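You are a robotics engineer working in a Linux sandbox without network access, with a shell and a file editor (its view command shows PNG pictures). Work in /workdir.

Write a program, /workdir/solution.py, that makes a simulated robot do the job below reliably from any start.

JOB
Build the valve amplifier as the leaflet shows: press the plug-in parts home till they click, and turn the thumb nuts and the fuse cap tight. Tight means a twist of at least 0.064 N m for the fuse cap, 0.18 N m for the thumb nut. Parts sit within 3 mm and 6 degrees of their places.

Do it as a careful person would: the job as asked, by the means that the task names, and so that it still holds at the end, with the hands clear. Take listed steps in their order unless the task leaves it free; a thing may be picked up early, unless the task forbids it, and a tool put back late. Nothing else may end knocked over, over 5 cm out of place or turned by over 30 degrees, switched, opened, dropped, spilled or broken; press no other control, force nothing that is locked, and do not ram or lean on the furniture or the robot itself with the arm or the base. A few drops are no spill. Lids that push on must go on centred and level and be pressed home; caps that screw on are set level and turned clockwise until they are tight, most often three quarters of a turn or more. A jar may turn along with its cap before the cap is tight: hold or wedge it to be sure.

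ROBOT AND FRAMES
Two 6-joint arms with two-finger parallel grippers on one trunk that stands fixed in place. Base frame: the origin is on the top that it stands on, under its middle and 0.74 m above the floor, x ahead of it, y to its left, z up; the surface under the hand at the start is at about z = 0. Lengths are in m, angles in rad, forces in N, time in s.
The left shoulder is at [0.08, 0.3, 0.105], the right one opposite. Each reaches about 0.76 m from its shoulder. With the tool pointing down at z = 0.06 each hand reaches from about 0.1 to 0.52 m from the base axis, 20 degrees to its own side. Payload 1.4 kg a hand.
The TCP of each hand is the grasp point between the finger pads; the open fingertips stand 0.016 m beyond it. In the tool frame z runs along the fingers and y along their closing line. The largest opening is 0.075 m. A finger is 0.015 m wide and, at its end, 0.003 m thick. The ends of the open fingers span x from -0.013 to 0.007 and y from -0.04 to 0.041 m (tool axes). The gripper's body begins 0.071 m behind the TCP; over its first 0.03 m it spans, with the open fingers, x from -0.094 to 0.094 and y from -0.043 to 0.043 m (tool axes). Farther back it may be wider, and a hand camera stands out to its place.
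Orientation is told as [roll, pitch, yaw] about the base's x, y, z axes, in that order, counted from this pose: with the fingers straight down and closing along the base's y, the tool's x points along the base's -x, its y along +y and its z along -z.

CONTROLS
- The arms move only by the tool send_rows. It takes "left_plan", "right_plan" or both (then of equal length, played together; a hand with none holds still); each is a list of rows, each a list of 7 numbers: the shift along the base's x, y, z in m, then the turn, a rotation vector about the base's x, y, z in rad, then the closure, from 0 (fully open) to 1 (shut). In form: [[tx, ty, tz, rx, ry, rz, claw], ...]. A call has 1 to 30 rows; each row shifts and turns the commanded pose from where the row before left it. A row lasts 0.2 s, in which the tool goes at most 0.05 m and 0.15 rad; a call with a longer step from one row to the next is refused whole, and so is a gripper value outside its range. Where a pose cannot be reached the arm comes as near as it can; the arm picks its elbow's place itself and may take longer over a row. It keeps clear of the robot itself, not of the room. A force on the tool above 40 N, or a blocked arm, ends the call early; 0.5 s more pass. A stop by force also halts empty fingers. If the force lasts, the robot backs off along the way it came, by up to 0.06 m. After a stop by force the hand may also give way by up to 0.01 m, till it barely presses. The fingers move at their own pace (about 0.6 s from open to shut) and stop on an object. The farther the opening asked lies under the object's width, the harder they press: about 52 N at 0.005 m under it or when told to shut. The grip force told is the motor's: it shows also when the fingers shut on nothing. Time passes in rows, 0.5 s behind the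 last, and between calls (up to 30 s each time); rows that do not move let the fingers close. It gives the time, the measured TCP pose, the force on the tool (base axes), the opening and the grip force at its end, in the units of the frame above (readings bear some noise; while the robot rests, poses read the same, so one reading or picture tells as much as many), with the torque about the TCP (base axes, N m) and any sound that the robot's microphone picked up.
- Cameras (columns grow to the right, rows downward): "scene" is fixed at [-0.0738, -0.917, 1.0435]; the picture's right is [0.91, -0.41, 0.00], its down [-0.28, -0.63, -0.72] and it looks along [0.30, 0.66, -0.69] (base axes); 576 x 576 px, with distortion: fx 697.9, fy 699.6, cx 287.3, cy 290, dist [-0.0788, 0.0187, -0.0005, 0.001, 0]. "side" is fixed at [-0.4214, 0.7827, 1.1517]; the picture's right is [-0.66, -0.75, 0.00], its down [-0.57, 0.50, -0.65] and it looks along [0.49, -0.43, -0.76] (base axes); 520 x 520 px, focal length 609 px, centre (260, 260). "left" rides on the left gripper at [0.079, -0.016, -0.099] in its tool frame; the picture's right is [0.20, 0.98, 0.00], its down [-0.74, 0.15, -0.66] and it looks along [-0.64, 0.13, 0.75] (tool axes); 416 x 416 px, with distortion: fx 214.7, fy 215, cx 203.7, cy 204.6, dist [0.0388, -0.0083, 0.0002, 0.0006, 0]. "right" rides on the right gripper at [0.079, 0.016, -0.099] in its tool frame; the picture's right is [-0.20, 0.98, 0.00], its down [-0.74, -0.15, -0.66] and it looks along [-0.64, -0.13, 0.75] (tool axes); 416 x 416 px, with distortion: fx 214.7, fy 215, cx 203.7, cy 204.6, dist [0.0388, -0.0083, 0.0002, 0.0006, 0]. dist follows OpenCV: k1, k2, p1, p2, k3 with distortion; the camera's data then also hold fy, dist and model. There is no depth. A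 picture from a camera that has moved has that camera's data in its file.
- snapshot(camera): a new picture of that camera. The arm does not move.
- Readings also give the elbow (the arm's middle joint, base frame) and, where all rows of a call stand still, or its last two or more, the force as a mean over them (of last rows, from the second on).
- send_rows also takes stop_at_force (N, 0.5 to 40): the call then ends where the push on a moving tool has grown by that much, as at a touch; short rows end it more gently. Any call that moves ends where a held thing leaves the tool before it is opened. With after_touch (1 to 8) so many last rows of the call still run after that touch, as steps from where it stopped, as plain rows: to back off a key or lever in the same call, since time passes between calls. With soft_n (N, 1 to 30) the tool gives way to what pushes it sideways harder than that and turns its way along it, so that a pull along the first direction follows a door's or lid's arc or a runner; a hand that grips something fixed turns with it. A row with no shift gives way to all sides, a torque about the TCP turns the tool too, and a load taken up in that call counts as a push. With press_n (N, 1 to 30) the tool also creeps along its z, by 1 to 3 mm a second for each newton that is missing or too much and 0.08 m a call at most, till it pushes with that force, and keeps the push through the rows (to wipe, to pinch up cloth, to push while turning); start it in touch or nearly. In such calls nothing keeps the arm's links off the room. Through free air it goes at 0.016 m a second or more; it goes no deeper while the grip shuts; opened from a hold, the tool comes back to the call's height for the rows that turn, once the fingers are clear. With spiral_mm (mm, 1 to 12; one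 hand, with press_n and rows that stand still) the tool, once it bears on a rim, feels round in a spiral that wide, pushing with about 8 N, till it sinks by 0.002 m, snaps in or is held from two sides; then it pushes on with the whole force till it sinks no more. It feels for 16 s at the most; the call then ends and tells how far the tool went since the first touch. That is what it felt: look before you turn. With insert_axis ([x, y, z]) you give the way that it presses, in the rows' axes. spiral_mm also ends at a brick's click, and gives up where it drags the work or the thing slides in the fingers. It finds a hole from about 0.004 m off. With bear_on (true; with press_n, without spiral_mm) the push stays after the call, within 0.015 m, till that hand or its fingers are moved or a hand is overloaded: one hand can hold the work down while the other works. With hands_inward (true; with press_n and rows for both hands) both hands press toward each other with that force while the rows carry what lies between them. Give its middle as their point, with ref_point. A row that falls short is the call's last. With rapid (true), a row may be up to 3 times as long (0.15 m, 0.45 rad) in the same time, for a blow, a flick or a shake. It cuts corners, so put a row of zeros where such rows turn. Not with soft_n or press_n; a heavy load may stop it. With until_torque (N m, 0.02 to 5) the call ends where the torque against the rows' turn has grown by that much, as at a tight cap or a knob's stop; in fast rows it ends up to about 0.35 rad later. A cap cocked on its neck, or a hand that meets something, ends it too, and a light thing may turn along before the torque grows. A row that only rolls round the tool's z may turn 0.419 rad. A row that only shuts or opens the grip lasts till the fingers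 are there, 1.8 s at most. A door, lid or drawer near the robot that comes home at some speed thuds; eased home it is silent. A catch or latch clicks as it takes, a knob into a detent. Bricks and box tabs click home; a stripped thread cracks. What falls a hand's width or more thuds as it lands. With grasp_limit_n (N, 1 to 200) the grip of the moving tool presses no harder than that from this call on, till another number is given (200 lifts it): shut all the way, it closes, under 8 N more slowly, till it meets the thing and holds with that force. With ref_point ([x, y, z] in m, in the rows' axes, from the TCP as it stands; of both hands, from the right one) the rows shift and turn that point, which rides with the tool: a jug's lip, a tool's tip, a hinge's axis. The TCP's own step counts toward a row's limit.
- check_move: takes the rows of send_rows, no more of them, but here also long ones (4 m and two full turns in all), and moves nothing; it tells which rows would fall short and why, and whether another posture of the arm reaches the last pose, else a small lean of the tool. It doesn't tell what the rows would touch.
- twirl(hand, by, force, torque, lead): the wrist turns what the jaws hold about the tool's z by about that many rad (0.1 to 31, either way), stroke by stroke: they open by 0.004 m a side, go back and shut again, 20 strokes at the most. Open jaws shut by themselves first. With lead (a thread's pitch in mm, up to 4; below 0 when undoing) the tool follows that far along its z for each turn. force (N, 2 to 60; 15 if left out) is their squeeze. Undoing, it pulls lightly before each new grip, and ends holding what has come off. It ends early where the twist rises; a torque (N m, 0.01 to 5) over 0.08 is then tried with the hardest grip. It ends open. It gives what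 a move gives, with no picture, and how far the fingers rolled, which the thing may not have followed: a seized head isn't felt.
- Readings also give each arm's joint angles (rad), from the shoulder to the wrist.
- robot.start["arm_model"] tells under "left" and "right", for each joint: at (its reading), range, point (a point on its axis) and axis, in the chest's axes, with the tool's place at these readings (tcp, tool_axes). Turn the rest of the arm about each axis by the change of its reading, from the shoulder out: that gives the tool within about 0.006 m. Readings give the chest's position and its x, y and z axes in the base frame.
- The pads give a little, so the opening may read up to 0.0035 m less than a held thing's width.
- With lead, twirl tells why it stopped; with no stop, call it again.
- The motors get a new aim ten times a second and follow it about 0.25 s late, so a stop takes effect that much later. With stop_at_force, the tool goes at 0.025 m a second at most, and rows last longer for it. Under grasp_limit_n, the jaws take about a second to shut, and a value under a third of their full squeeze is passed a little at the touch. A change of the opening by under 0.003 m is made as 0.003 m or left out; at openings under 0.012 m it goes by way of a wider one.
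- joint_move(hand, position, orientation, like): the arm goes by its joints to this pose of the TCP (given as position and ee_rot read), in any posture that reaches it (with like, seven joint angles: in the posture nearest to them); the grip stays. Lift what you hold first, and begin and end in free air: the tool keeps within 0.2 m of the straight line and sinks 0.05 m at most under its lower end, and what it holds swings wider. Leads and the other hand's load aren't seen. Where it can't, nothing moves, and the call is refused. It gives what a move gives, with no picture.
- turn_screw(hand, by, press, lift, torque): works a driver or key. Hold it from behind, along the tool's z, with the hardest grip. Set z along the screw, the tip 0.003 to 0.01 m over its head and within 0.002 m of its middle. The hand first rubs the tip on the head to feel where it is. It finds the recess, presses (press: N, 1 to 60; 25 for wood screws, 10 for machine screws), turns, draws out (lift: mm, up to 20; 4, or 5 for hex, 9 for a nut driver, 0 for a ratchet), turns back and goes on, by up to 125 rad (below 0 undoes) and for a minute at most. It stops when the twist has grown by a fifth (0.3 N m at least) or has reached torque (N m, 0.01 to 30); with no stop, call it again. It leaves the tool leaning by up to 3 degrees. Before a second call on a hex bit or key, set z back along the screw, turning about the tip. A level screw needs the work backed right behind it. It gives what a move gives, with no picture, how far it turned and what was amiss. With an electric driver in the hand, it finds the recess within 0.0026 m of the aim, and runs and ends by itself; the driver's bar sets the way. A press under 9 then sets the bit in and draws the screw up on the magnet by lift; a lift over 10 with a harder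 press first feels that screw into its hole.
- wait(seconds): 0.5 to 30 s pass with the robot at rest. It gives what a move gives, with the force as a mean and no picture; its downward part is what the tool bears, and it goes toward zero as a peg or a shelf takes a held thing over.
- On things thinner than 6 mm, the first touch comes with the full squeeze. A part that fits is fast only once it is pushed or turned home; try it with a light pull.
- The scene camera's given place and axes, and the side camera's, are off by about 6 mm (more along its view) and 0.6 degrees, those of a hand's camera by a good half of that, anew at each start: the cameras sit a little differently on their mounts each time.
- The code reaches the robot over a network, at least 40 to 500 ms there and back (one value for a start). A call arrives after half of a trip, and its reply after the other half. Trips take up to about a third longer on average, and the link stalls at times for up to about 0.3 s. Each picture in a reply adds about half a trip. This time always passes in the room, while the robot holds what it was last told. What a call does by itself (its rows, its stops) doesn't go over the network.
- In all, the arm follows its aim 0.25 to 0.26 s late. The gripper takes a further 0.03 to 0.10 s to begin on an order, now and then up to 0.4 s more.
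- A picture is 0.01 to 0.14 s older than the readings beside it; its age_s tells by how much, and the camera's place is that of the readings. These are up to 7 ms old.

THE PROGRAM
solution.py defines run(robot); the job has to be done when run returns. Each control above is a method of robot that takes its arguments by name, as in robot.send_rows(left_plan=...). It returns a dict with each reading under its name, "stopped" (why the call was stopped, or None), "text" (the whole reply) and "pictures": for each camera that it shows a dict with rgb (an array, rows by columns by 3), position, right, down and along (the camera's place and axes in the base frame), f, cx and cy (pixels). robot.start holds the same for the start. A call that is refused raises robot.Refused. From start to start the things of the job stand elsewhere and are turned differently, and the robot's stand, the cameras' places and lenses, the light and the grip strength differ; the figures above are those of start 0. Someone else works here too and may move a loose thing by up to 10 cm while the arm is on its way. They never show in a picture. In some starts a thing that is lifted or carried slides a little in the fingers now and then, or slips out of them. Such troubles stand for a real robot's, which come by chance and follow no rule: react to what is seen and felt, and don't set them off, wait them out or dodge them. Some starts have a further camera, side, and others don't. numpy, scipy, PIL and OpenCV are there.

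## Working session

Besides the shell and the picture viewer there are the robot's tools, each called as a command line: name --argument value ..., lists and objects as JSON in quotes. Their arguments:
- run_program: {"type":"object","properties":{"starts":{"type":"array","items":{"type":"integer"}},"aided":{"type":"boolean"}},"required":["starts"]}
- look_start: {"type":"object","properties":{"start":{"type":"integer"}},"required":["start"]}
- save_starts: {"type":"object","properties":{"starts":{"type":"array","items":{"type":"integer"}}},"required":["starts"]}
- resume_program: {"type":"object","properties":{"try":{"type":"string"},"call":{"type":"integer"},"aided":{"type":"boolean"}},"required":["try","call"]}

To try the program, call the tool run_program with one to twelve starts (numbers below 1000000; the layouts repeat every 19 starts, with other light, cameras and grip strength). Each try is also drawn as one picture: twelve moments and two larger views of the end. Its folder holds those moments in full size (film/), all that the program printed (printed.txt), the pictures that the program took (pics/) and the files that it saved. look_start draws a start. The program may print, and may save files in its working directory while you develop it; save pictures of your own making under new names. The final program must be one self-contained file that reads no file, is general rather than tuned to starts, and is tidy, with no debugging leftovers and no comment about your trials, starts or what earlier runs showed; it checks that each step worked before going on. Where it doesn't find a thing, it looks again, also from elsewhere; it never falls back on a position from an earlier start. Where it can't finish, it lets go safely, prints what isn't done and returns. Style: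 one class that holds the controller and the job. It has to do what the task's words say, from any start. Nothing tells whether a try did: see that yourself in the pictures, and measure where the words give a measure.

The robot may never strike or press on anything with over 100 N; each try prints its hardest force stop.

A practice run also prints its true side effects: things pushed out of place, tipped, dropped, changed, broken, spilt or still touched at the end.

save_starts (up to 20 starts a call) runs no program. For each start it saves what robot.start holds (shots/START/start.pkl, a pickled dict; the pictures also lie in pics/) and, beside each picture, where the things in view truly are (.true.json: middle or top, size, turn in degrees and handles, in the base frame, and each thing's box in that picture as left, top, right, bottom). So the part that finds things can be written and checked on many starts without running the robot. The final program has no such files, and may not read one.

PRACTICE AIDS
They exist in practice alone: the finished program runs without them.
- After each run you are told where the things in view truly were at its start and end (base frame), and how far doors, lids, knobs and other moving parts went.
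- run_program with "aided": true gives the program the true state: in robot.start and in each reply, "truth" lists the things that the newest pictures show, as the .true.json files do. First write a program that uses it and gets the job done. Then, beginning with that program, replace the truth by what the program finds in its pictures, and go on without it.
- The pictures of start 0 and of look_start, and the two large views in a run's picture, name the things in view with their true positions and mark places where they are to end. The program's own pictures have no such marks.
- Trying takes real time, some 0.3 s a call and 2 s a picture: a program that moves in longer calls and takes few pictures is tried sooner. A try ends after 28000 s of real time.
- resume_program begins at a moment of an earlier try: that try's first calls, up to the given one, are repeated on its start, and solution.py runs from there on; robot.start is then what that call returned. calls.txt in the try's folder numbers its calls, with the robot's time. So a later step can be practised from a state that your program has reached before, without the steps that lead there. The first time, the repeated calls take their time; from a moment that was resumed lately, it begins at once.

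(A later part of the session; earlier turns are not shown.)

```bash
cd /workdir && cat src/40_plan.py src/55_find.py
```

```text
# ---------------------------------------------------------------- planning and calibration

LEVERS = np.array([.5, .6, .45, .28, .22, .14])     # how far each joint moves the hand at most, per radian


def between(a, b, step=.02):
    """Postures from a to b, so near together that nothing on the arm jumps by more than step."""
    return np.linspace(a, b, int(np.linalg.norm((b - a) * LEVERS) * 1.3 / step) + 2)


def find_way(free, start, goal, random):
    """Corners of a way from one posture to another on which free(postures) holds, or None."""
    def clear(a, b):
        return free(between(a, b)).all()

    def trace(tree, index):
        return [] if index is None else trace(tree, tree[index][1]) + [tree[index][0]]

    def grow(tree, target):
        index = int(np.argmin([np.linalg.norm((q - target) * LEVERS) for q, _ in tree]))
        line = between(tree[index][0], target)
        count = int(np.argmin(np.r_[free(line), False]))
        if count == len(line) or count > 2:
            tree.append((line[count - 1 if count == len(line) else count - 2], index))
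        return count == len(line)

    if clear(start, goal):
        return [start, goal]
    trees = [(start, None)], [(goal, None)]
    for attempt in range(300):
        first, second = trees[attempt % 2], trees[1 - attempt % 2]
        target = start + (goal - start) * random.random() + random.normal(size=6) * min(.25 + attempt / 80, .9)
        grow(first, np.clip(target - [0, .25, .15, 0, 0, 0], LOWER + .1, UPPER - .1))
        if grow(second, first[-1][0]):
            way = trace(trees[0], len(trees[0]) - 1) + trace(trees[1], len(trees[1]) - 1)[-2::-1]
            for _ in range(2):
                dense = [q for a, b in zip(way, way[1:]) for q in between(a, b, .12)[:-1]] + way[-1:]
                way, index = dense[:1], 0
                while index < len(dense) - 1:
                    index = next(k for k in range(len(dense) - 1, index, -1) if k == index + 1 or clear(dense[index], dense[k]))
                    way.append(dense[index])
                way.reverse()
            return way
    return None


def rows_along(hand, aims, pace=1.):
    """Rows that take the commanded joint angles through these aims, starting and ending gently."""
    def rows(q):
        T = link_frames(pose(None, ROOT[hand]), q)[:, 6]
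        return np.c_[np.diff(T[:, :3, 3], axis=0),
                     Rotation.from_matrix(T[1:, :3, :3] @ T[:-1, :3, :3].transpose(0, 2, 1)).as_rotvec()]

    aims = np.vstack([between(a, b, .01)[:-1] for a, b in zip(aims, aims[1:])] + [aims[-1]])
    fine = rows(aims)
    needed = np.max([np.linalg.norm(fine[:, :3], axis=1) / .048, np.linalg.norm(fine[:, 3:], axis=1) / .145,
                     abs(np.diff(aims, axis=0)).max(1) / .25], axis=0)
    time = np.r_[0, np.cumsum(needed / pace + 1e-9)]
    for count in itertools.count(1):
        steps = np.minimum(np.minimum(np.arange(count), np.arange(count)[::-1]) + 1, 2.5) / 2.5
        if steps.sum() >= time[-1]:
            marks = np.r_[0, steps.cumsum()] * time[-1] / steps.sum()
            return list(rows(np.array([np.interp(marks, time, joint) for joint in aims.T]).T))


def grasp(height, lean=0., depth=0.):
    """The tool in a part's frame: it points at the axis at this height, leans from it, and stays back by depth."""
    return shift(z=height) @ turn(Y, lean) @ DOWN @ shift(z=-depth)


def turns(count=24):
    return np.array([turn(Z, angle) for angle in np.arange(count) * 2 * np.pi / count])


def shifts(direction, lengths):
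    return np.array([pose(None, direction * length) for length in lengths])


def top_grasps(kind):
    """Grasps along a part's axis, and what each costs."""
    leans = np.array([0, -8, 8]) * DEG
    return np.array([grasp(PARTS[kind].hold, lean) for lean in leans]), abs(leans) * 8


def meeting_grasps(giver, grip, width, grasps, costs):
    """The taker's grasps with its fingers across the giver's, so that each hand centres the part one way, and their costs."""
    def hand_at(hand, T, stages):
        balls = [robot_balls(hand, np.tile(T @ shift(z=-back), (7, 1, 1)), width + spare) for back, spare in stages]
        return [np.concatenate([part[len(LINK_BALLS):] for part in parts]) for parts in zip(*balls)]

    across = math.atan2(grip[1, 1], grip[1, 0])
    grasps = np.vstack([turn(Z, across + half) @ grasps for half in (0, np.pi)])
    costs = np.tile(np.array(costs, float), 2)
    giving = hand_at(giver, np.eye(4), ((0, 0), (0, .014), (.012, .014), (.03, .014)))
    for k, held in enumerate(grasps):
        centres, radii = hand_at(OTHER[giver], grip @ held, ((0, 0), (0, .022), (.02, .022)))
        gaps = (cdist(centres, giving[0]) - giving[1]).min(1) - radii
        costs[k] += np.inf if gaps.min() < MM else (np.maximum(1 - gaps / (.004 + radii), 0) ** 2).sum() / 6
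    return grasps, costs


def side_grasps(heights, tilts, rolls):
    """Grasps across a lying part, whose x is up, and what each costs. A tilt is an angle and whether the hand is turned round."""
    options = list(itertools.product(heights, tilts, rolls))
    return (np.array([turn(Z, roll * DEG) @ grasp(height, (90 + tilt) * DEG) @ turn(Z, np.pi * back)
                      for height, (tilt, back), roll in options]),
            np.array([(tilt / 50) ** 2 + (roll / 20) ** 2 for _, (tilt, _), roll in options]))


def fitting_grasps(item):
    """Grasps from which a part gets to its place: from above where it stands, by its foot where it lies."""
    if lies(item):
        return side_grasps([PARTS[item.kind].inset], [(0, 0), (15, 0), (-15, 0), (28, 0), (30, 1), (40, 1)], (0, -10, 10))
    grasps, costs = top_grasps(item.kind)
    return (turns()[:, None] @ grasps).reshape(-1, 4, 4), np.tile(costs, 24)


def any_grasps(item):
    """Grasps that are good enough to move a part to a better spot."""
    middle = item.shape.middle[2]
    if lies(item):
        heights = middle + (middle - 14 * MM) * np.array([0, -.5, .5, -1, 1])
        grasps, costs = side_grasps(heights, itertools.product(range(-40, 41, 10), (0, 1)), range(-32, 33, 8))
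        return grasps, costs + np.repeat(abs(heights - middle) * 15, len(costs) // 5)
    leans = np.arange(-40, 41, 10)
    grasps = np.array([grasp(max(middle, 2 * middle - 16 * MM), lean * DEG, 4 * MM) for lean in leans])
    return (turns()[:, None] @ grasps).reshape(-1, 4, 4), np.tile((leans / 35) ** 2, 24)


def clear_of_mat(tools, width):
    """How far each tool pose has to stay back for its fingers to clear the mat."""
    fingers = FINGER_BALLS[:9] + [0, width / 2, 0, 0]
    fingers = np.vstack([fingers, fingers * [1, -1, 1, 1]])
    lowest = (tools[:, 2, :3] @ fingers[:, :3].T - fingers[:, 3]).min(1) + tools[:, 2, 3]
    return np.maximum(1.5 * MM - lowest, 0) / -tools[:, 2, 2]


# What differs between an arm and its readings: the root's pose, the joints' zeros, the camera's seat, and sag.
MOUNT = {"left": from_twist([-.5987, -.4877, 1.3038, .079, -.0164, -.0994]),
         "right": from_twist([-.5147, -.6322, 1.6907, .079, .0164, -.0994])}
MODEL_SPREAD = np.array([.012] * 3 + [.008] * 3 + [.02] * 3 + [.05] * 3 + [.004] * 3 + [.002, .002, .006]
                        + [1e-6, .05, .05, .15, .15, .15])
CHASSIS_SPREAD = np.array([.02, .02, .02])          # turn, x, y
VIEW_NOISE = np.array([.0012] * 3 + [.0003] * 3)    # of a camera's pose, beyond the model


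def arm_model(hand, values):
    return Record(root=pose(None, ROOT[hand]) @ from_twist(values[:6]), zero=values[6:12],
                  mount=MOUNT[hand] @ from_twist(values[12:18]), sag=values[18:])


def true_angles(model, motor, way=0):
    return motor + model.zero + model.sag * gravity_load(model.root, motor) - BACKLASH * way


def motor_angles(model, q, way=0):
    return q - model.zero - model.sag * gravity_load(model.root, q - model.zero) + BACKLASH * way


def seen_from(frame, axes, points):
    """Twists in a frame of turns about these lines."""
    R = frame[:3, :3]
    return np.c_[axes @ R, np.cross(axes, frame[:3, 3] - points) @ R].T


def camera_slopes(hand, values, motor, way, chassis):
    """A hand camera's pose, and how it moves against the chassis with both arms' models and the chassis' pose."""
    model = arm_model(hand, values.reshape(-1)[:48].reshape(2, 24)[HANDS.index(hand)])
    frames = link_frames(model.root, true_angles(model, motor, way))
    T = frames[6] @ model.mount
    joints = seen_from(T, *joint_lines(frames))
    slides = np.r_[np.zeros((3, 3)), T[:3, :3].T]
    own = np.hstack([seen_from(T, np.eye(3), ROOT[hand]), slides, joints, np.eye(6), joints * gravity_load(model.root, motor)])
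    both = [own, 0 * own] if hand == "left" else [0 * own, own]
    return T, np.hstack(both + [-seen_from(T, Z[None], chassis[:3, 3]), -slides[:, :2]])


def view_weight(told):
    """Information on a camera's pose from its picture, less what the model of the arm cannot follow."""
    return np.linalg.inv(np.linalg.inv(told + np.eye(6)) + np.diag(VIEW_NOISE ** 2))


def fit_models(sights, guess, values):
    """Both arms' models and the chassis' pose from sights of it; gives the values, that pose and their covariance."""
    prior = 1 / np.r_[MODEL_SPREAD, MODEL_SPREAD, CHASSIS_SPREAD] ** 2
    for round_ in range(5):
        chassis = shift(*values[49:]) @ guess @ turn(Z, values[48])
        H, g = np.diag(prior), -prior * values
        for sight in sights:
            T, J = camera_slopes(sight.hand, values, sight.motor, sight.way, chassis)
            error = to_twist(inverse(T) @ chassis @ sight.T)
            weight = sight.weight / (1 + (round_ > 1) * error @ sight.weight @ error / 30)
            H, g = H + J.T @ weight @ J, g + J.T @ weight @ error
        values = values + np.linalg.solve(H, g)
    return values, shift(*values[49:]) @ guess @ turn(Z, values[48]), np.linalg.inv(H)


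    # ------------------------------------------------------------ finding the parts

    def loose(self, kind=None):
        """The parts, of one kind or of all, that are neither fitted nor held."""
        return [item for item in self.things if item.kind in PARTS and kind in (None, item.kind) and not item.fitted
                and all(item is not arm.load for arm in self.arms.values())]

    def forget(self, items):
        self.things = [item for item in self.things if all(item is not gone for gone in items)]

    def mat_grid(self, cell, z, middle=None, radius=None):
        """A grid over the part of the mat on which things may lie, or over what lies round a point of it."""
        low, high = TABLE + self.room.T[:2, 3] + [(.07, .02), (-.06, -.02)]
        if middle is not None:
            middle = np.clip(middle[:2], low, high)
            low, high = np.maximum(low, middle - radius), np.minimum(high, middle + radius)
        return plane_grid(low, high, cell, z)

    def views_of(self, spots):
        """Takes one view after another, till all these spots are seen well."""
        big = [item for item in self.things if item.kind in ("chassis", "stand")]
        spots = spots[gap_to_solids(spots, 0, solids_of(big)) > .01]
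        lack, views = np.ones(len(spots)), []
        owner = np.where(spots[:, 1] > 0, *HANDS)
        for hand in HANDS:
            postures, cameras = self.lookouts(hand, .165, 4000)
            local, shown = self.in_sight(hand, cameras, spots)
            hopes = (shown * clarity(cameras[:, None, :3, 3], local[..., 2], spots)).astype(np.float32)
            for _ in range(25):
                gains = np.minimum(hopes, lack) @ ((owner == hand) | (hand == HANDS[1]))
                some = np.argsort(-gains / (1 + 2 * np.linalg.norm((postures - self.posture(hand)) * LEVERS, axis=1)))[:100]
                some = some[self.clearance(hand, postures[some], self.surroundings(), other=self.other_balls(hand)) > .03]
                if not len(some) or gains[some[0]] < 2:
                    break
                self.travel(hand, postures[some[0]], .025, rest=2)
                views.append(self.look(hand))
                lack = np.maximum(lack - clarity_in(without(views[-1], big), spots), 0)
                hopes[:, hopes[some[0]] > 0] *= .85
                hopes[some[0]] = 0
            self.travel(hand, PARKED[hand], .02)
        return views

    def survey(self):
        """Looks the whole mat over, and notes anew everything that lies on it."""
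        views = self.views_of(self.mat_grid(.03, .01).reshape(-1, 3))
        self.forget(self.loose() + [item for item in self.things if item.kind in ("leaflet", "rack")])
        self.find_furniture(views)
        self.take_stock(views, self.mat_grid(.002, .01))

    def find_furniture(self, views):
        """Notes the leaflet, the rack with the fuse in it, and the guard on its cradle."""
        grid = self.mat_grid(.005, 0)[:, 90:]
        odd = votes([without(view, self.about(None)) for view in views], grid, unlike_mat)
        _, T = best_rectangle(odd, grid, (.2, .42), np.arange(-20, 21, 2) * DEG)
        self.things.append(thing("leaflet", T @ shift(-.1) @ LEAFLET_LEAN))
        known, grid = self.about(None), self.mat_grid(.004, .018)
        warm = votes([without(view, known) for view in views], grid, lambda tint: warmth(tint) > .9)
        score, T = best_rectangle(warm, grid, (.19, .12), np.arange(0, 180, 3) * DEG)
        if score > .5:
            fits = [fit_edges(thing("rack", T @ turn(Z, half)), best_views(views, T[:3, 3], 5), known, T,
                              [0, 0, .05, .005, .005, 0]) for half in (0, np.pi)]
            self.things.append(thing("rack", max(fits, key=lambda fit: fit.share).T))
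            self.things.append(thing("fuse", self.things[-1].T @ FUSE_IN_RACK))
        score, T = best_rectangle(warm, grid, (.316, .046), np.arange(0, 180, 2) * DEG)
        if score > .5:
            T = fit_edges(thing("guard", T @ shift(z=.014)), best_views(views, T[:3, 3], 6), known, T,
                          [0, 0, .05, .005, .005, .002]).T
            self.things += [thing("guard", T), thing("cradle", T @ shift(z=-.014))]

    def take_stock(self, views, grid):
        """Notes the round parts that the views show on this grid and that are not known yet."""
        kinds = sorted(PARTS.keys() - {"guard", "fuse"})
        for blob in blobs([without(view, self.about(None)) for view in views], grid):
            others = [item for item in self.about(None) if np.linalg.norm(centre(item) - blob.at) < np.linalg.norm(item.shape.half) + .15]
            if gap_to_solids(blob.at[None], 0, solids_of(others))[0] > .005:
                item = identify(blob, kinds, views, others)
                self.note("blob", blob, item)
                self.things += [item] if item else []

    def close_lookout(self, hands, points, facing):
        """A hand and a clear posture from which its camera sees one of these points from near by and face on."""
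        options = []
        for hand in hands:
            postures, cameras = self.lookouts(hand, .06, 40000, .6)
            local, shown = self.in_sight(hand, cameras, points + .025 * np.array([[X], [Y], [-X], [-Y]]).repeat(len(points), 1))
            to = unit(cameras[:, None, :3, 3] - points)
            depth = np.maximum(local[..., 2].mean(1), .13)
            worth = shown.all(1) * np.minimum((to * facing).sum(-1), .7) * (to[..., 2] > .5) / depth
            some = np.argsort(-worth.max(1))[:150]
            for k in some[self.clearance(hand, postures[some], self.surroundings(), other=self.other_balls(hand)) > .02][:30]:
                eye, point = cameras[k, :3, 3], points[worth[k].argmax()]
                if cast(self.about(None), eye, (point - eye)[None])[0][0] > .88:
                    options.append((worth[k].max() - .5 * np.linalg.norm((postures[k] - self.posture(hand)) * LEVERS), hand, postures[k]))
        if not options:
            raise Trouble("no camera gets a close view")
        return max(options, key=lambda option: option[0])[1:]

    def inspect(self, item, hands=HANDS):
        """Looks at the ends of a lying part till it is clear which is its foot."""
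        ends = np.array([(0, 0, 0), (0, 0, 2 * item.shape.middle[2])])
        for end in (0, 1):
            hand, posture = self.close_lookout(hands, apply(item.T, ends[end:end + 1]), (2 * end - 1) * item.T[:3, 2])
            self.travel(hand, posture, rest=2)
            self.look(hand)
            self.park(hand)

    def park(self, hand):
        self.travel(hand, PARKED[hand])
```

```bash
cd /workdir && cat src/50_control.py
```

```text
class Trouble(Exception):
    """A step that did not work."""


PARKED = {hand: np.array([.5 * SIDE[hand], -.35, 1.55, 1.2, 0, 0]) for hand in HANDS}
FRICTION = np.array([.8, 2.7, 2.3, 7, 7.5, 8.5]) * 1e-3      # how far each joint trails its command
STIFFNESS = np.array([450, 450, 450, 10, 10, 10])            # N m per radian


class Builder:
    """The controller of both arms, and the job."""

    def __init__(self, robot):
        self.robot = robot
        self.random = np.random.default_rng(0)
        self.things = [thing("stand", np.eye(4))]
        self.mats = dict.fromkeys(robot.start["pictures"], MAT)
        self.cameras = {name: given_pose(picture) for name, picture in robot.start["pictures"].items() if name not in HANDS}
        self.lenses = {name: lens_of(picture) for name, picture in robot.start["pictures"].items()}
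        self.arms = {hand: Record(model=arm_model(hand, np.zeros(24)), trim=np.eye(4), motor=None, way=np.zeros(6),
                                  claw=0., load=None, grip=None) for hand in HANDS}
        self.read(robot.start)
        for arm in self.arms.values():
            arm.aim = arm.motor

    # ------------------------------------------------------------ the state of the arms

    def read(self, reply):
        for hand, arm in self.arms.items():
            j, s = reply[hand + "_joint angles"], -SIDE[hand]
            motor = np.array([s * j[0], j[1], j[3], j[4], s * (np.pi / 2 - j[5]), s * j[6]])
            R = Rotation.from_euler("xyz", reply[hand + "_ee_rot"]).as_matrix()
            from_pose = joint_angles(pose(None, ROOT[hand]), pose(R @ DOWN[:3, :3], reply[hand + "_position"]))
            if (abs(from_pose - motor) < .02).all():
                motor = (motor + from_pose) / 2
            if arm.motor is not None:
                arm.way = np.where(abs(motor - arm.motor) > .003, np.sign(motor - arm.motor), arm.way)
            arm.motor, arm.width = motor, reply[hand + "_width"]
            arm.force, arm.torque = np.array(reply[hand + "_contact_force"]), np.array(reply[hand + "_ft_torque"])
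            if arm.load:
                arm.load.T = self.tool(hand) @ arm.grip
        return reply

    def posture(self, hand):
        arm = self.arms[hand]
        return true_angles(arm.model, arm.motor, arm.way)

    def root(self, hand):
        return self.arms[hand].trim @ self.arms[hand].model.root

    def tool(self, hand):
        return link_frames(self.root(hand), self.posture(hand))[6]

    def reach(self, hand, T):
        return joint_angles(self.root(hand), T)

    def balls(self, hand, q=None, width=None, load=None):
        q = self.posture(hand) if q is None else q
        return robot_balls(hand, link_frames(self.root(hand), q), self.arms[hand].width if width is None else width, load)

    def load_balls(self, item, grip):
        if item is None:
            return None
        balls = balls_of(item)
        return np.c_[apply(grip, balls[:, :3]), balls[:, 3]]

    def surroundings(self, skip=()):
        """The solids that stand about, without the loads and the things to skip."""
        skip = [id(item) for item in list(skip) + [arm.load for arm in self.arms.values()]]
        return solids_of([item for item in self.things if id(item) not in skip])

    def gaps(self, hand, postures, solids, width=None, load=None, other=None, floor=0.):
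        """Distance of each of the arm's balls from the mat, the solids, the arm and other balls; -1 out of reach."""
        postures = np.asarray(postures)
        valid = joint_margin(postures - self.arms[hand].model.zero) > 0
        centres, radii = self.balls(hand, postures[valid], width, load)
        links = len(LINK_BALLS)
        least = np.minimum(gap_to_solids(centres, radii, solids), centres[..., 2] - radii - floor * (radii < .005))
        own = np.linalg.norm(centres[:, links:, None] - centres[:, None, :12], axis=-1) - radii[links:, None] - radii[:12]
        least[:, links:] = np.minimum(least[:, links:], own.min(2))
        if other is not None:
            apart = (cdist(centres.reshape(-1, 3), other[0]) - other[1]).min(1)
            least = np.minimum(least, apart.reshape(least.shape) - radii)
        gaps = np.full(postures.shape[:-1] + (len(radii) - 3,), -1.)
        gaps[valid] = least[:, 3:]
        return gaps

    def clearance(self, *arguments, **options):
        return self.gaps(*arguments, **options).min(-1)

    def other_balls(self, hand):
        other = self.arms[OTHER[hand]]
        return self.balls(OTHER[hand], load=self.load_balls(other.load, other.grip))

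    # ------------------------------------------------------------ moving

    def send(self, hand, rows, **options):
        """Plays rows of shifts and turns with the hand's present closure; tells whether they ran to their end."""
        rows = [[float(v) for v in row] + [float(self.arms[hand].claw)] for row in rows]
        for first in range(0, len(rows), 30):
            self.reply = self.read(self.robot.send_rows(**{hand + "_plan": rows[first:first + 30]}, **options))
            if self.reply["stopped"]:
                return False
        return True

    def drive(self, hand, *legs, pace=1., rest=0, touch=False, **options):
        """Goes through legs of postures, leading each joint by what its friction takes.

        In free air the command is then known from where the arm got to; in touch it is kept as it was given.
        """
        arm = self.arms[hand]
        aim, way, rows = arm.aim, arm.way, []
        at = true_angles(arm.model, aim - way * FRICTION, way)
        for leg in legs:
            aims = [aim]
            for q in leg:
                moves = abs(q - at) > FRICTION / 3
                way, at = np.where(moves, np.sign(q - at), way), np.where(moves, q, at)
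                aims.append(motor_angles(arm.model, at, way) + way * FRICTION)
            aim, rows = aims[-1], rows + rows_along(hand, aims, pace)
        done = self.send(hand, rows + [np.zeros(6)] * rest, **options)
        if not done:
            arm.aim = arm.motor
        else:
            arm.way, arm.aim = way, aim if touch else arm.motor + way * FRICTION
        return done

    def travel(self, hand, goal, margin=.012, rest=0):
        """Goes round everything to a posture."""
        arm = self.arms[hand]
        solids, load, balls = self.surroundings(), self.load_balls(arm.load, arm.grip), self.other_balls(hand)
        start, width = self.posture(hand), max(arm.width, OPEN * (1 - arm.claw))
        ends = self.clearance(hand, [start, goal], solids, width, load, balls)

        def free(postures):
            away = np.linalg.norm((postures[:, None] - [start, goal]) * LEVERS, axis=-1)
            needed = np.minimum(margin, (ends - .002 + .1 * away).min(1))
            return self.clearance(hand, postures, solids, width, load, balls) > needed

        way = find_way(free, start, goal, self.random)
        if way is None:
            raise Trouble(f"no free way for the {hand} arm")
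        if not self.drive(hand, *[[q] for q in way[1:]], rest=rest):
            raise Trouble(f"the {hand} arm was stopped: {self.reply['stopped']}")

    def line(self, hand, start, end, step=.015):
        """Postures that take the tool straight from one pose to another."""
        motion = to_twist(inverse(start) @ end)
        count = int(max(np.linalg.norm(motion[3:]) / step, np.linalg.norm(motion[:3]) / .14)) + 1
        return self.reach(hand, np.array([start @ from_twist(motion * k / count) for k in range(1, count + 1)]))

    def glide(self, hand, T, step=.015, **options):
        postures = self.line(hand, self.tool(hand), T, step)
        if np.isnan(postures).any():
            raise Trouble(f"out of the {hand} arm's reach")
        return self.drive(hand, postures, **options)

    def settle(self, hand, T, tip=0., within=.7 * MM, tries=3):
        """Corrects the tool till the point that lies tip beyond it rests where this pose puts it."""
        for _ in range(tries):
            q, now = self.posture(hand), self.tool(hand)
            point, error = apply(now, tip * Z), apply(T, tip * Z) - apply(now, tip * Z)
            if np.linalg.norm(to_twist(inverse(now) @ T)[:3]) > 1.2 * DEG or np.linalg.norm(error) > 5 * MM:
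                self.glide(hand, T, rest=1)
            elif np.linalg.norm(error) > within:
                axes, points = joint_lines(link_frames(self.root(hand), q))
                q[:3] += np.linalg.solve(np.cross(axes, point - points)[:3].T, error)
                self.drive(hand, [q], rest=1)

    def bear(self, hand, T, force, pace=.15):
        """Goes to a pose with the joints led so far that the held part's foot pushes with this force there."""
        q = self.reach(hand, T)
        if np.isnan(q).any():
            raise Trouble(f"out of the {hand} arm's reach")
        axes, points = joint_lines(link_frames(self.root(hand), q))
        lead = np.cross(axes, (T @ self.arms[hand].grip)[:3, 3] - points) @ force / STIFFNESS
        return self.drive(hand, [np.clip(q + lead, LOWER - .01, UPPER + .01) ], pace=pace, rest=1, touch=True)

    def set_fingers(self, hand, width, **options):
        self.arms[hand].claw = float(np.clip(1 - width / OPEN, 0, 1))
        self.send(hand, [np.zeros(6)], **options)

    # ------------------------------------------------------------ looking

    def look(self, camera):
        picture = self.robot.snapshot(camera=camera)["pictures"][camera]
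        T = self.tool(camera) @ self.arms[camera].model.mount if camera in HANDS else self.cameras[camera]
        centres, radii = (np.concatenate(part) for part in zip(*map(self.balls, HANDS)))
        lens, image = lens_of(picture), cv2.GaussianBlur(picture["rgb"].astype(np.float32), (0, 0), .6)
        mask = free_of(lens, len(image), apply(inverse(T), centres), radii)
        self.mats[camera] = mat_tint(image, mask, self.mats[camera])
        return Record(image=image, lens=lens, T=T, mask=mask, mat=self.mats[camera])

    def about(self, item):
        """The things that may show beside this one."""
        return [other for other in self.things if other is not item and other.kind != "room"]

    def lookouts(self, hand, lowest, count, farthest=.48):
        """Postures drawn by chance that keep the hand above a height, and its camera's poses there."""
        q = self.random.uniform([-2, -.7, .7, .2, -.9, -1.9], [2, 1.1, 2.6, 1.4, .9, 1.9], (count, 6))
        frames = link_frames(self.root(hand), q)
        cameras = frames[:, 6] @ self.arms[hand].model.mount
        good = (frames[:, 6, 2, 3] > lowest) & (cameras[:, 2, 3] > lowest + .02) & (frames[:, 6, 2, 2] < -.2)
        good &= (frames[:, 6, 0, 3] > .02) & (frames[:, 6, 0, 3] < farthest)
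        return q[good], cameras[good]

    def in_sight(self, hand, cameras, points):
        """Points in the frames of these camera poses, and whether they show beyond the fingers."""
        local = (points.reshape(-1, 3) - cameras[:, None, :3, 3]) @ cameras[:, :3, :3]
        local = local.reshape(len(cameras), *points.shape)
        u, v = np.moveaxis(local[..., :2] / np.maximum(local[..., 2:], 1e-3), -1, 0)
        return local, (abs(u) < .85) & (v > -.85) & ((v < -.15) | ((u > -.25) & (u < .15) & (v < .3)))

    def find_chassis(self):
        """Finds the chassis and the table roughly in the fixed cameras."""
        for swing in (1, 0, -1):
            for hand in HANDS:
                self.drive(hand, [PARKED[hand] * [swing, 1, 1, 1, 1, 1]])
            for camera in self.cameras:
                view = self.look(camera)
                fits = [fit_edges(thing("chassis", T), [view], [], T, [.01, .01, .1, .03, .03, .005], (8, 5, 3, 2, 2))
                        for T in chassis_guesses(view)]
                best = max(fits, key=lambda fit: fit.share * fit.count)
                if best.share > .55 and best.count > 300:
                    self.chassis = thing("chassis", planar(*best.T[:2, 3], math.atan2(best.T[1, 0], best.T[0, 0])))
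                    self.room = thing("room", shift(y=table_middle(view)))
                    self.things += [self.chassis, self.room]
                    self.things += [thing("leaflet", self.room.T @ shift(.53, .12 * side) @ LEAFLET_LEAN) for side in BOTH]
                    return
        raise Trouble("the chassis is not to be seen")

    def calibrate(self, count=10):
        """Learns how each arm truly stands, and where the chassis is, from views of it in many postures."""
        guess, sights = self.chassis.T, []
        values, _, covariance = fit_models(sights, guess, np.zeros(51))
        marks = plane_grid((-.15, -.1), (.16, .11), .05, PLATE * MM).reshape(-1, 3)
        for hand in HANDS:
            for _ in range(2 * count):
                seen = sum(sight.hand == hand for sight in sights)
                if seen == count:
                    break
                self.travel(hand, self.best_lookout(hand, apply(self.chassis.T, marks), values, covariance, seen),
                            .035 if seen < 3 else .02, rest=2)
                view, arm = self.look(hand), self.arms[hand]
                J = camera_slopes(hand, values, arm.motor, arm.way, self.chassis.T)[1]
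                doubt = J @ covariance @ J.T
                T = self.chassis.T
                if np.trace(doubt[:3, :3]) > .015 ** 2:
                    T = search_edges(view, self.chassis, [], view.T, 1.5 * doubt, self.random)
                fit = fit_edges(thing("chassis", T), [view], [], view.T, [.05] * 3 + [.02] * 3, (12, 8, 5, 3, 2, 2))
                if fit.share > .55 and fit.count > 150:
                    sights.append(Record(hand=hand, motor=arm.motor, way=arm.way, T=inverse(fit.T) @ view.T,
                                         weight=view_weight(fit.told * 100 / fit.count)))
                    values, self.chassis.T, covariance = fit_models(sights, guess, values)
                    for name, own in zip(HANDS, values[:48].reshape(2, 24)):
                        self.arms[name].model = arm_model(name, own)
            else:
                raise Trouble(f"the {hand} camera does not make out the chassis")
            self.travel(hand, PARKED[hand], .02)

    def best_lookout(self, hand, marks, values, covariance, seen):
        """A clear posture not far off whose view of the marks would tell much about the arm."""
        postures, cameras = self.lookouts(hand, .19 if seen < 3 else .155, 20000)
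        local, shown = self.in_sight(hand, cameras, marks)
        worth = (shown / np.linalg.norm(local, axis=-1)).sum(1) * (shown.mean(1) > (.7 if seen < 2 else .4))
        some = self.random.permutation(np.argsort(-worth)[:150])[:80]
        some = some[self.clearance(hand, postures[some], self.surroundings(), other=self.balls(OTHER[hand])) > .04]
        gains = []
        for k in some:
            points = local[k][shown[k]]
            g = np.vstack([np.c_[np.tile(axis, (len(points), 1)), -points[:, :2] @ axis / points[:, 2]] / points[:, 2:]
                           for axis in np.eye(2)]) * self.lenses[hand].f[0]
            slopes = np.c_[np.cross(np.vstack([points, points]), g), g]
            J = camera_slopes(hand, values, postures[k], 0, self.chassis.T)[1]
            gain = np.linalg.slogdet(np.eye(6) + view_weight(slopes.T @ slopes) @ J @ covariance @ J.T)[1]
            gains.append(gain - 2 * np.linalg.norm((postures[k] - self.posture(hand)) * LEVERS))
        if not gains:
            raise Trouble(f"the {hand} camera cannot get a view of the chassis")
        return postures[some[int(np.argmax(gains))]]
```

```bash
cd /workdir && cat src/60_handle.py dev/devlib.py dev/mock.py
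```

```text
    # ------------------------------------------------------------ taking and passing on

    def rate_lines(self, hand, lines, width, skip=(), load=None):
        """What speaks against each of these lines of tool poses: tight gaps and joints near their limits."""
        q = self.reach(hand, lines)
        room = joint_margin(q - self.arms[hand].model.zero).min(-1)
        rates = np.full(len(lines), np.inf)
        gaps = self.gaps(hand, q[room > 0], self.surroundings(skip), width, load, floor=-.006).min(-2)
        crowding = (np.maximum(1 - gaps / .008, 0) ** 2).sum(-1) / 3
        rates[room > 0] = np.where(gaps.min(-1) > 0, crowding + np.maximum(1 - room[room > 0] / .25, 0) ** 2, np.inf)
        return rates

    def plan_pick(self, hand, item, grasps, costs):
        """The best way to take a thing from where it is: its cost, the grasp and the opening."""
        best = Record(hand=hand, cost=np.inf)
        for spare, cost in ((.022, 0), (.014, .3), (.008, .9)):
            if cost < best.cost:
                width = min(PARTS[item.kind].width + spare, OPEN)
                back = clear_of_mat(item.T @ grasps, width)
                held = grasps @ shifts(-Z, back)
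                rates = costs + cost + np.where(back < .0135, (np.maximum(back - .007, 0) / .005) ** 2, np.inf)
                some = np.nonzero(rates < best.cost)[0]
                rates[some] += self.rate_lines(hand, (item.T @ held[some])[:, None] @ shifts(-Z, (0, .015, .045)), width, [item])
                if rates.min() < best.cost:
                    best = Record(hand=hand, cost=rates.min(), held=held[rates.argmin()], width=width)
        return best

    def close_on(self, hand, item):
        arm, kind = self.arms[hand], PARTS[item.kind]
        self.set_fingers(hand, 0, grasp_limit_n=kind.squeeze)
        if abs(arm.width - kind.width) > .004:
            raise Trouble(f"the {hand} hand missed the {item.kind}")
        grip = inverse(self.tool(hand)) @ item.T
        axis = unit(grip[:3, 2] * [1, 0, 1])
        arm.load, arm.grip = item, along(axis, grip[:3, 3] * [1, 0, 1], grip[:3, 0])
        arm.taken = arm.grip

    def pick_up(self, item, plan):
        hand, held, width, arm = plan.hand, plan.held, plan.width, self.arms[plan.hand]
        arm.claw, arm.trim = 1 - width / OPEN, np.eye(4)
        self.travel(hand, self.reach(hand, item.T @ held @ shift(z=-.045)), rest=2)
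        lying = abs(item.T[2, 2]) < .5
        fit = fit_edges(item, [self.look(hand)], self.about(item), pose(None, centre(item)),
                        [0, 0, .1 * lying, .005, .005, .0005], (10, 6, 3, 2))
        self.note("pick fit", item.kind, fit)
        item.T = fit.T
        self.glide(hand, item.T @ held, rest=1)
        self.settle(hand, item.T @ held, tries=2)
        self.close_on(hand, item)
        self.glide(hand, shift(z=.04) @ self.tool(hand), rest=2)
        self.check_load(hand, self.look(hand))

    def check_load(self, hand, view):
        """Measures how the part sits in the fingers."""
        arm, tool = self.arms[hand], self.tool(hand)
        if abs(arm.width - PARTS[arm.load.kind].width) > .004:
            raise Trouble(f"the {arm.load.kind} slipped out of the {hand} hand")
        fit = fit_edges(thing(arm.load.kind, tool @ arm.taken), [view], self.about(arm.load), tool @ shift(z=.008),
                        [.01, .02, .01, .0012, .0007, .001], (8, 5, 3, 2))
        self.note("in hand", arm.load.kind, fit)
        if not PARTS[arm.load.kind].glass:
            arm.load.T, arm.grip = fit.T, inverse(tool) @ fit.T

    def plan_meeting(self, giver, grasps, costs):
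        """The giver's posture and the taker's grasp for passing a part on in the air."""
        taker, arm = OTHER[giver], self.arms[giver]
        width, links = PARTS[arm.load.kind].width, len(LINK_BALLS)
        grasps, costs = meeting_grasps(giver, arm.grip, width, grasps, costs)
        some = np.nonzero(np.isfinite(costs))[0]
        q = self.random.uniform(LOWER + .25, UPPER - .25, (60000, 6))
        q[:, 0] = -SIDE[giver] * self.random.uniform(.2, 1.6, len(q))
        tools = link_frames(self.root(giver), q)[:, 6]
        x, y, z = tools[:, :3, 3].T
        good = (x > .1) & (x < .48) & (abs(y) < .2) & (z > .1) & (z < .33)
        q, tools = q[good], tools[good]
        poses = tools[:, None] @ arm.grip @ grasps[some]
        room = np.minimum(*[joint_margin(self.reach(taker, poses @ shift(z=-back))) for back in (0, .045)])
        room = np.minimum(room, joint_margin(self.reach(giver, tools @ shift(z=-.04)))[:, None])
        far = np.linalg.norm((q - self.posture(giver)) * LEVERS, axis=1)
        rates = np.where(room > .15, costs[some] + (far + 3 * tools[:, 2, 3])[:, None] - 2 * np.minimum(room, .35), np.inf)
        solids, load = self.surroundings(), self.load_balls(arm.load, arm.grip)
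        for index in np.argsort(rates, axis=None)[:400]:
            i, k = np.unravel_index(index, rates.shape)
            if np.isinf(rates[i, k]):
                break
            give = self.reach(giver, tools[i] @ shifts(-Z, (0, .04)))
            take = self.reach(taker, poses[i, k] @ shifts(-Z, (0, .045)))
            if self.clearance(giver, give, solids, width, load).min() > .025 < self.clearance(taker, take, solids).min():
                (a, r), (b, s) = self.balls(giver, give[0]), self.balls(taker, take[0])
                apart = cdist(a, b) - r[:, None] - s
                if min(apart[:links].min(), apart[:, :links].min()) > .03:
                    return q[i], grasps[some[k]]
        raise Trouble(f"the hands cannot meet to pass on the {arm.load.kind}")

    def hand_over(self, giver, grasps, costs):
        taker, item = OTHER[giver], self.arms[giver].load
        posture, held = self.plan_meeting(giver, grasps, costs)
        self.travel(giver, posture, rest=1)
        self.check_load(giver, self.look(giver))
        self.arms[taker].claw = 1 - min(PARTS[item.kind].width + .022, OPEN) / OPEN
        self.travel(taker, self.reach(taker, item.T @ held @ shift(z=-.045)), rest=2)
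        self.look(taker)
        self.glide(taker, item.T @ held, rest=1)
        self.settle(taker, item.T @ held, tries=2)
        self.close_on(taker, item)
        self.let_go(giver, self.tool(giver) @ shift(z=-.04))
        self.check_load(taker, self.look(taker))

    def let_go(self, hand, away, spare=.014):
        arm = self.arms[hand]
        arm.load = None
        self.set_fingers(hand, min(arm.width + spare, OPEN))
        self.glide(hand, away)

    # ------------------------------------------------------------ fitting

    def sight(self, hand):
        """Looks, and trims the arm's place so that the chassis is where the camera sees it."""
        view, arm = self.look(hand), self.arms[hand]
        fit = fit_edges(self.chassis, [view], self.about(self.chassis), view.T, [.005] * 3 + [.0012] * 3, (5, 3, 2, 2))
        self.note("sight", hand, fit)
        if fit.share > .45:
            correction = self.chassis.T @ inverse(fit.T)
            arm.trim, view.T = correction @ arm.trim, correction @ view.T
            self.read(self.reply)
        return view

    def aim_at(self, hand, seat):
        """The tool's pose, nearest to its present one, that puts the held round part at this pose."""
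        arm = self.arms[hand]
        return along(seat[:3, 2], seat[:3, 3], arm.load.T[:3, 0]) @ inverse(arm.grip)

    def height(self, hand):
        return self.arms[hand].load.T[2, 3]

    def bring(self, hand, place):
        """Takes the held part to hover over its place, turned so that the hand has room all the way down."""
        arm, kind = self.arms[hand], PARTS[self.arms[hand].load.kind]
        tools = place @ turns(36) @ inverse(arm.grip)
        lines = shifts(Z, np.linspace(kind.seat, kind.entry + .014, 5)) @ tools[:, None]
        rates = self.rate_lines(hand, lines, kind.width + .012)
        rates += .1 * np.linalg.norm(np.nan_to_num(self.reach(hand, lines[:, 0]))[:, 5:], axis=1)
        if np.isinf(rates.min()):
            raise Trouble(f"the {hand} hand has no room at the {arm.load.kind}'s place")
        self.travel(hand, self.reach(hand, lines[rates.argmin(), -1]), rest=2)

    def feel_in(self, hand, mouth, reach=.0025, push=10):
        """Sets the held part down beside the mouth of its place, and slides it to and fro till it drops in."""
        arm, T = self.arms[hand], self.aim_at(hand, mouth)
        ahead = unit(T[:3, 0] * [1, 1, 0])
        across, spot = np.cross(Z, ahead), -reach * ahead
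        self.glide(hand, pose(None, spot + .003 * Z) @ T, rest=1)
        level = 0.
        for _ in range(4):
            self.bear(hand, pose(None, spot + level * Z) @ T, -push * Z)
            level, before = self.height(hand) - mouth[2, 3], level
            if level < -.0045:
                return True
            if level > before - .8 * MM:
                break
        pulls = [2., 2.]
        for count in range(16):
            side = (0, .5, -.5, -1, 0, 1, 1.5, .5, -.7, -1.5, -2, -1, 1, 2, 2.5, -2.5)[count] * MM
            spot = (-1) ** count * reach * (1 + count / 24) * ahead + side * across
            start = (arm.load.T - mouth)[:3, 3] * [1, 1, 0]
            way = unit(spot - start)
            self.bear(hand, pose(None, spot + level * Z) @ T, pulls[count % 2] * way - push * Z, pace=.2)
            end = (arm.load.T - mouth)[:3, 3]
            self.slid(count, pulls[count % 2], end @ ahead, end @ across, end[2] - level)
            if end[2] < level - 1.6 * MM:
                return True
            pulls[count % 2] = np.clip(pulls[count % 2] + 300 * (spot - end) @ way, 0, 8)
        return False

# ======== development only
import pickle, time, json
np.set_printoptions(precision=1, suppress=True, linewidth=200)
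class Spy:
    def __init__(s, robot):
        s._r = robot; s.start = robot.start; s.calls = []; s.n = 0; s.last = robot.start; s.f = open('calls_log.txt', 'w')
    def __getattr__(s, name):
        f = getattr(s._r, name)
        def g(**kw):
            o = f(**kw); s.n += 1; s.last = o
            opts = {k: (v if not k.endswith('_plan') else len(v)) for k, v in kw.items()}
            extra = [l for l in o.get('text', '').split('\n') if not l.startswith(('left', 'right', 'chest', 't:'))]
            print(s.n, 't=%s' % o.get('t'), name, opts, o.get('stopped'), extra if name != 'snapshot' else '', file=s.f, flush=True)
            return o
        return g
LOG = open('log.txt', 'w')
def log(*a): print(*a, file=LOG, flush=True)
def mm(T): return (np.asarray(T)[:3, 3] * 1e3).round(1)
def tw(T): d = to_twist(T); return np.r_[d[:3] / DEG, d[3:] * 1e3].round(1)
class Stream:
    def __init__(s, name): s.f = open(name, 'wb'); s.n = 0
    def append(s, d): pickle.dump(d, s.f); s.f.flush(); s.n += 1
    def __len__(s): return s.n
class Dev(Builder):
    reply = None
    def __init__(s, robot):
        s.views = Stream('views.pkl'); s.lags = []; s.truth = robot.start.get('truth'); s.tag = ''
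        super().__init__(Spy(robot)); s.reply = robot.start
    def look(s, camera):
        v = super().look(camera); o = s.robot.last; s.truth = o.get('truth')
        s.views.append(dict(tag=s.tag, n=s.robot.n, camera=camera, rgb=o['pictures'][camera]['rgb'], lens=vars(v.lens), T=v.T, mat=v.mat, mask=np.packbits(v.mask), truth=s.truth,
                            arms={h: dict(motor=a.motor, way=a.way, width=a.width, tool=s.tool(h), grip=a.grip, load=a.load and a.load.kind, mount=a.model.mount) for h, a in s.arms.items()},
                            things=[(t.kind, t.T) for t in s.things]))
        return v
    def drive(s, hand, *legs, **kw):
        a = s.arms[hand]; m0, w0 = a.motor, a.way; r = super().drive(hand, *legs, **kw)
        s.lags.append(dict(hand=hand, m0=m0, w0=w0, m1=a.motor, w1=a.way, done=r, n=s.robot.n, err=legs[-1][-1] - s.posture(hand), load=a.load and a.load.kind, F=a.force, M=a.torque, kw=kw)); return r
    def save(s):
        pickle.dump(dict(lags=s.lags), open('dev.pkl', 'wb'))
    def state(s):
        return dict(arms={h: {**vars(a), 'model': vars(a.model), 'load': [id(t) for t in s.things].index(id(a.load)) if a.load else None} for h, a in s.arms.items()},
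                    things=[{k: v for k, v in vars(t).items() if k != 'shape'} for t in s.things], cameras=s.cameras, mats=s.mats, lenses={k: vars(l) for k, l in s.lenses.items()})
    def checkpoint(s, name):
        pickle.dump(s.state(), open(f'state_{name}.pkl', 'wb')); log('CHECKPOINT', name, 'call', s.robot.n)
    def restore(s, path):
        d = pickle.load(open(path, 'rb')); s.things = [Record(**{'fitted':False,'known_end':False,**t}, shape=SHAPES[t['kind']]) for t in d['things']]; s.cameras = d['cameras']; s.lenses = {k: Record(**l) for k, l in d['lenses'].items()}
        s.chassis = [t for t in s.things if t.kind == 'chassis'][0]; s.room = [t for t in s.things if t.kind == 'room'][0]; s.mats = d.get('mats', s.mats)
        for h, a in d['arms'].items():
            s.arms[h] = Record(**{**a, 'model': Record(**a['model']), 'load': None if a['load'] is None else s.things[a['load']]})
def guarded(b, f):
    import traceback
    t = time.time()
    try: f(b)
    except Exception: traceback.print_exc(); log(traceback.format_exc())
    finally: b.save(); print('wall %.0f cpu %.0f calls %d pics %d' % (time.time() - t, time.process_time(), b.robot.n, len(b.views)))
def _note(s, what, kind, fit):
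    if what=='blob': return log('  blob', kind.at[:2]*1e3, int(kind.area*1e6), fit and (fit.kind, int(fit.gain), round(float(fit.T[2,2]))))
    log('  ', what, kind, tw(fit.motion), '%.2f' % fit.share, fit.count)
def _trace(s, hand, what, place, peek=True):
    a = s.arms[hand]; r = s.reply; t = None
    if peek and a.load and s.truth is not None and hasattr(s, 'F'):
        if s.robot.last.get('truth') is None or 'pictures' not in s.robot.last or not s.robot.last['pictures']: s.look(hand)
        t = truth_of(s, a.load.kind, centre(a.load))
    p = apply(inverse(s.chassis.T), place[:3, 3]) * [1, 1, 0] * 1e3
    log(what, 'n', s.robot.n, 'mid', apply(inverse(s.chassis.T), centre(a.load)) * 1e3 - p if a.load else '', 'TR', t and (t[1] - p, t[5], t[7]), 'F', a.force, 'M', np.round(a.torque * 100), 'w %.1f' % (a.width * 1e3),
        [l[:200] for l in r['text'].split('\n') if not l.startswith(('left', 'right', 'chest', 't:'))] or '')
Dev.note = _note; Dev.trace = _trace
def _slid(s, count, pull, x, y, z): print('[%.1fN %.1f %.1f %.1f]' % (pull, x * 1e3, y * 1e3, z * 1e3), end='', file=LOG, flush=True)
Dev.slid = _slid
# runs solution.py's job on a kinematic stand-in; usage: mock.py [state.pkl]
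import sys,os,pickle
os.makedirs('/tmp/mock',exist_ok=True); os.chdir('/tmp/mock')
exec(open('/workdir/solution.py').read())
class Mock:
    def __init__(s,start=16):
        d=pickle.load(open(f'/workdir/shots/{start}/start.pkl','rb')); s.pics=d['pictures']; s.b=None; s.t=0; s.rows=0
        s.q={h:np.array([0,.433,1.274,1.426,0,0.]) for h in HANDS}; s.cmd=dict(s.q); s.w={h:OPEN for h in HANDS}; s.start={**s.out(),'pictures':s.pics}
    def out(s,text=''):
        o=dict(stopped=None,text=text,t=s.t,pictures={},truth=None)
        for h,q in s.q.items():
            k=-SIDE[h]; T=link_frames(pose(None,ROOT[h]),q)[6]
            o.update({h+'_joint angles':[k*q[0],q[1],0,q[2],q[3],np.pi/2-k*q[4],k*q[5]],h+'_position':T[:3,3],h+'_ee_rot':Rotation.from_matrix(T[:3,:3]@DOWN[:3,:3].T).as_euler('xyz'),
                      h+'_width':s.w[h],h+'_contact_force':[0,0,0.],h+'_ft_torque':[0,0,0.],h+'_grip_force':0})
        return o
    def send_rows(s,left_plan=None,right_plan=None,**kw):
        for h,rows in (('left',left_plan),('right',right_plan)):
            if not rows: continue
            assert len(rows)<=30; k=3 if kw.get('rapid') else 1
            T=link_frames(pose(None,ROOT[h]),s.cmd[h])[6]
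            for r in rows:
                assert np.linalg.norm(r[:3])<=.05*k and np.linalg.norm(r[3:6])<=.15*k and 0<=r[6]<=1,r
                T=pose(from_twist([*r[3:6],0,0,0])[:3,:3]@T[:3,:3],T[:3,3]+r[:3]); q=joint_angles(pose(None,ROOT[h]),T)
                if joint_margin(q)<-.06: print('MOCK out of range',h,q)
                if np.isnan(q).any(): continue
                s.cmd[h]=q; s.q[h]=np.clip(s.q[h],q-FRICTION,q+FRICTION)
            w=OPEN*(1-rows[-1][6]); s.t+=.2*len(rows)+.8
            if w<.001:
                if s.w[h]>.001 and not s.b.arms[h].load:
                    p=s.b.tool(h)[:3,3]; t=min([t for t in s.b.things if t.kind in PARTS],key=lambda t:gap_to_solids(p[None],0,solids_of([t]),1.)[0]); s.w[h]=PARTS[t.kind].width
                elif s.b.arms[h].load: s.w[h]=PARTS[s.b.arms[h].load.kind].width
            else: s.w[h]=w
        return s.out('heard: snap')
    def snapshot(s,camera):
        o=s.out(); o['pictures']={camera:{**s.pics[camera],'rgb':s.pics[camera]['rgb']*0}}; return o
    def wait(s,seconds): return s.out()
def sync(m,b):
    for h,a in b.arms.items(): m.q[h]=a.motor.copy(); m.cmd[h]=a.aim.copy(); m.w[h]=a.width
if __name__=='__main__':
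    m=Mock(); b=Dev(m); m.b=b; old=b.restore
    def restore(p): old(p); sync(m,b)
    b.restore=restore; guarded(b,job); print('sim time %.0f'%m.t)
```

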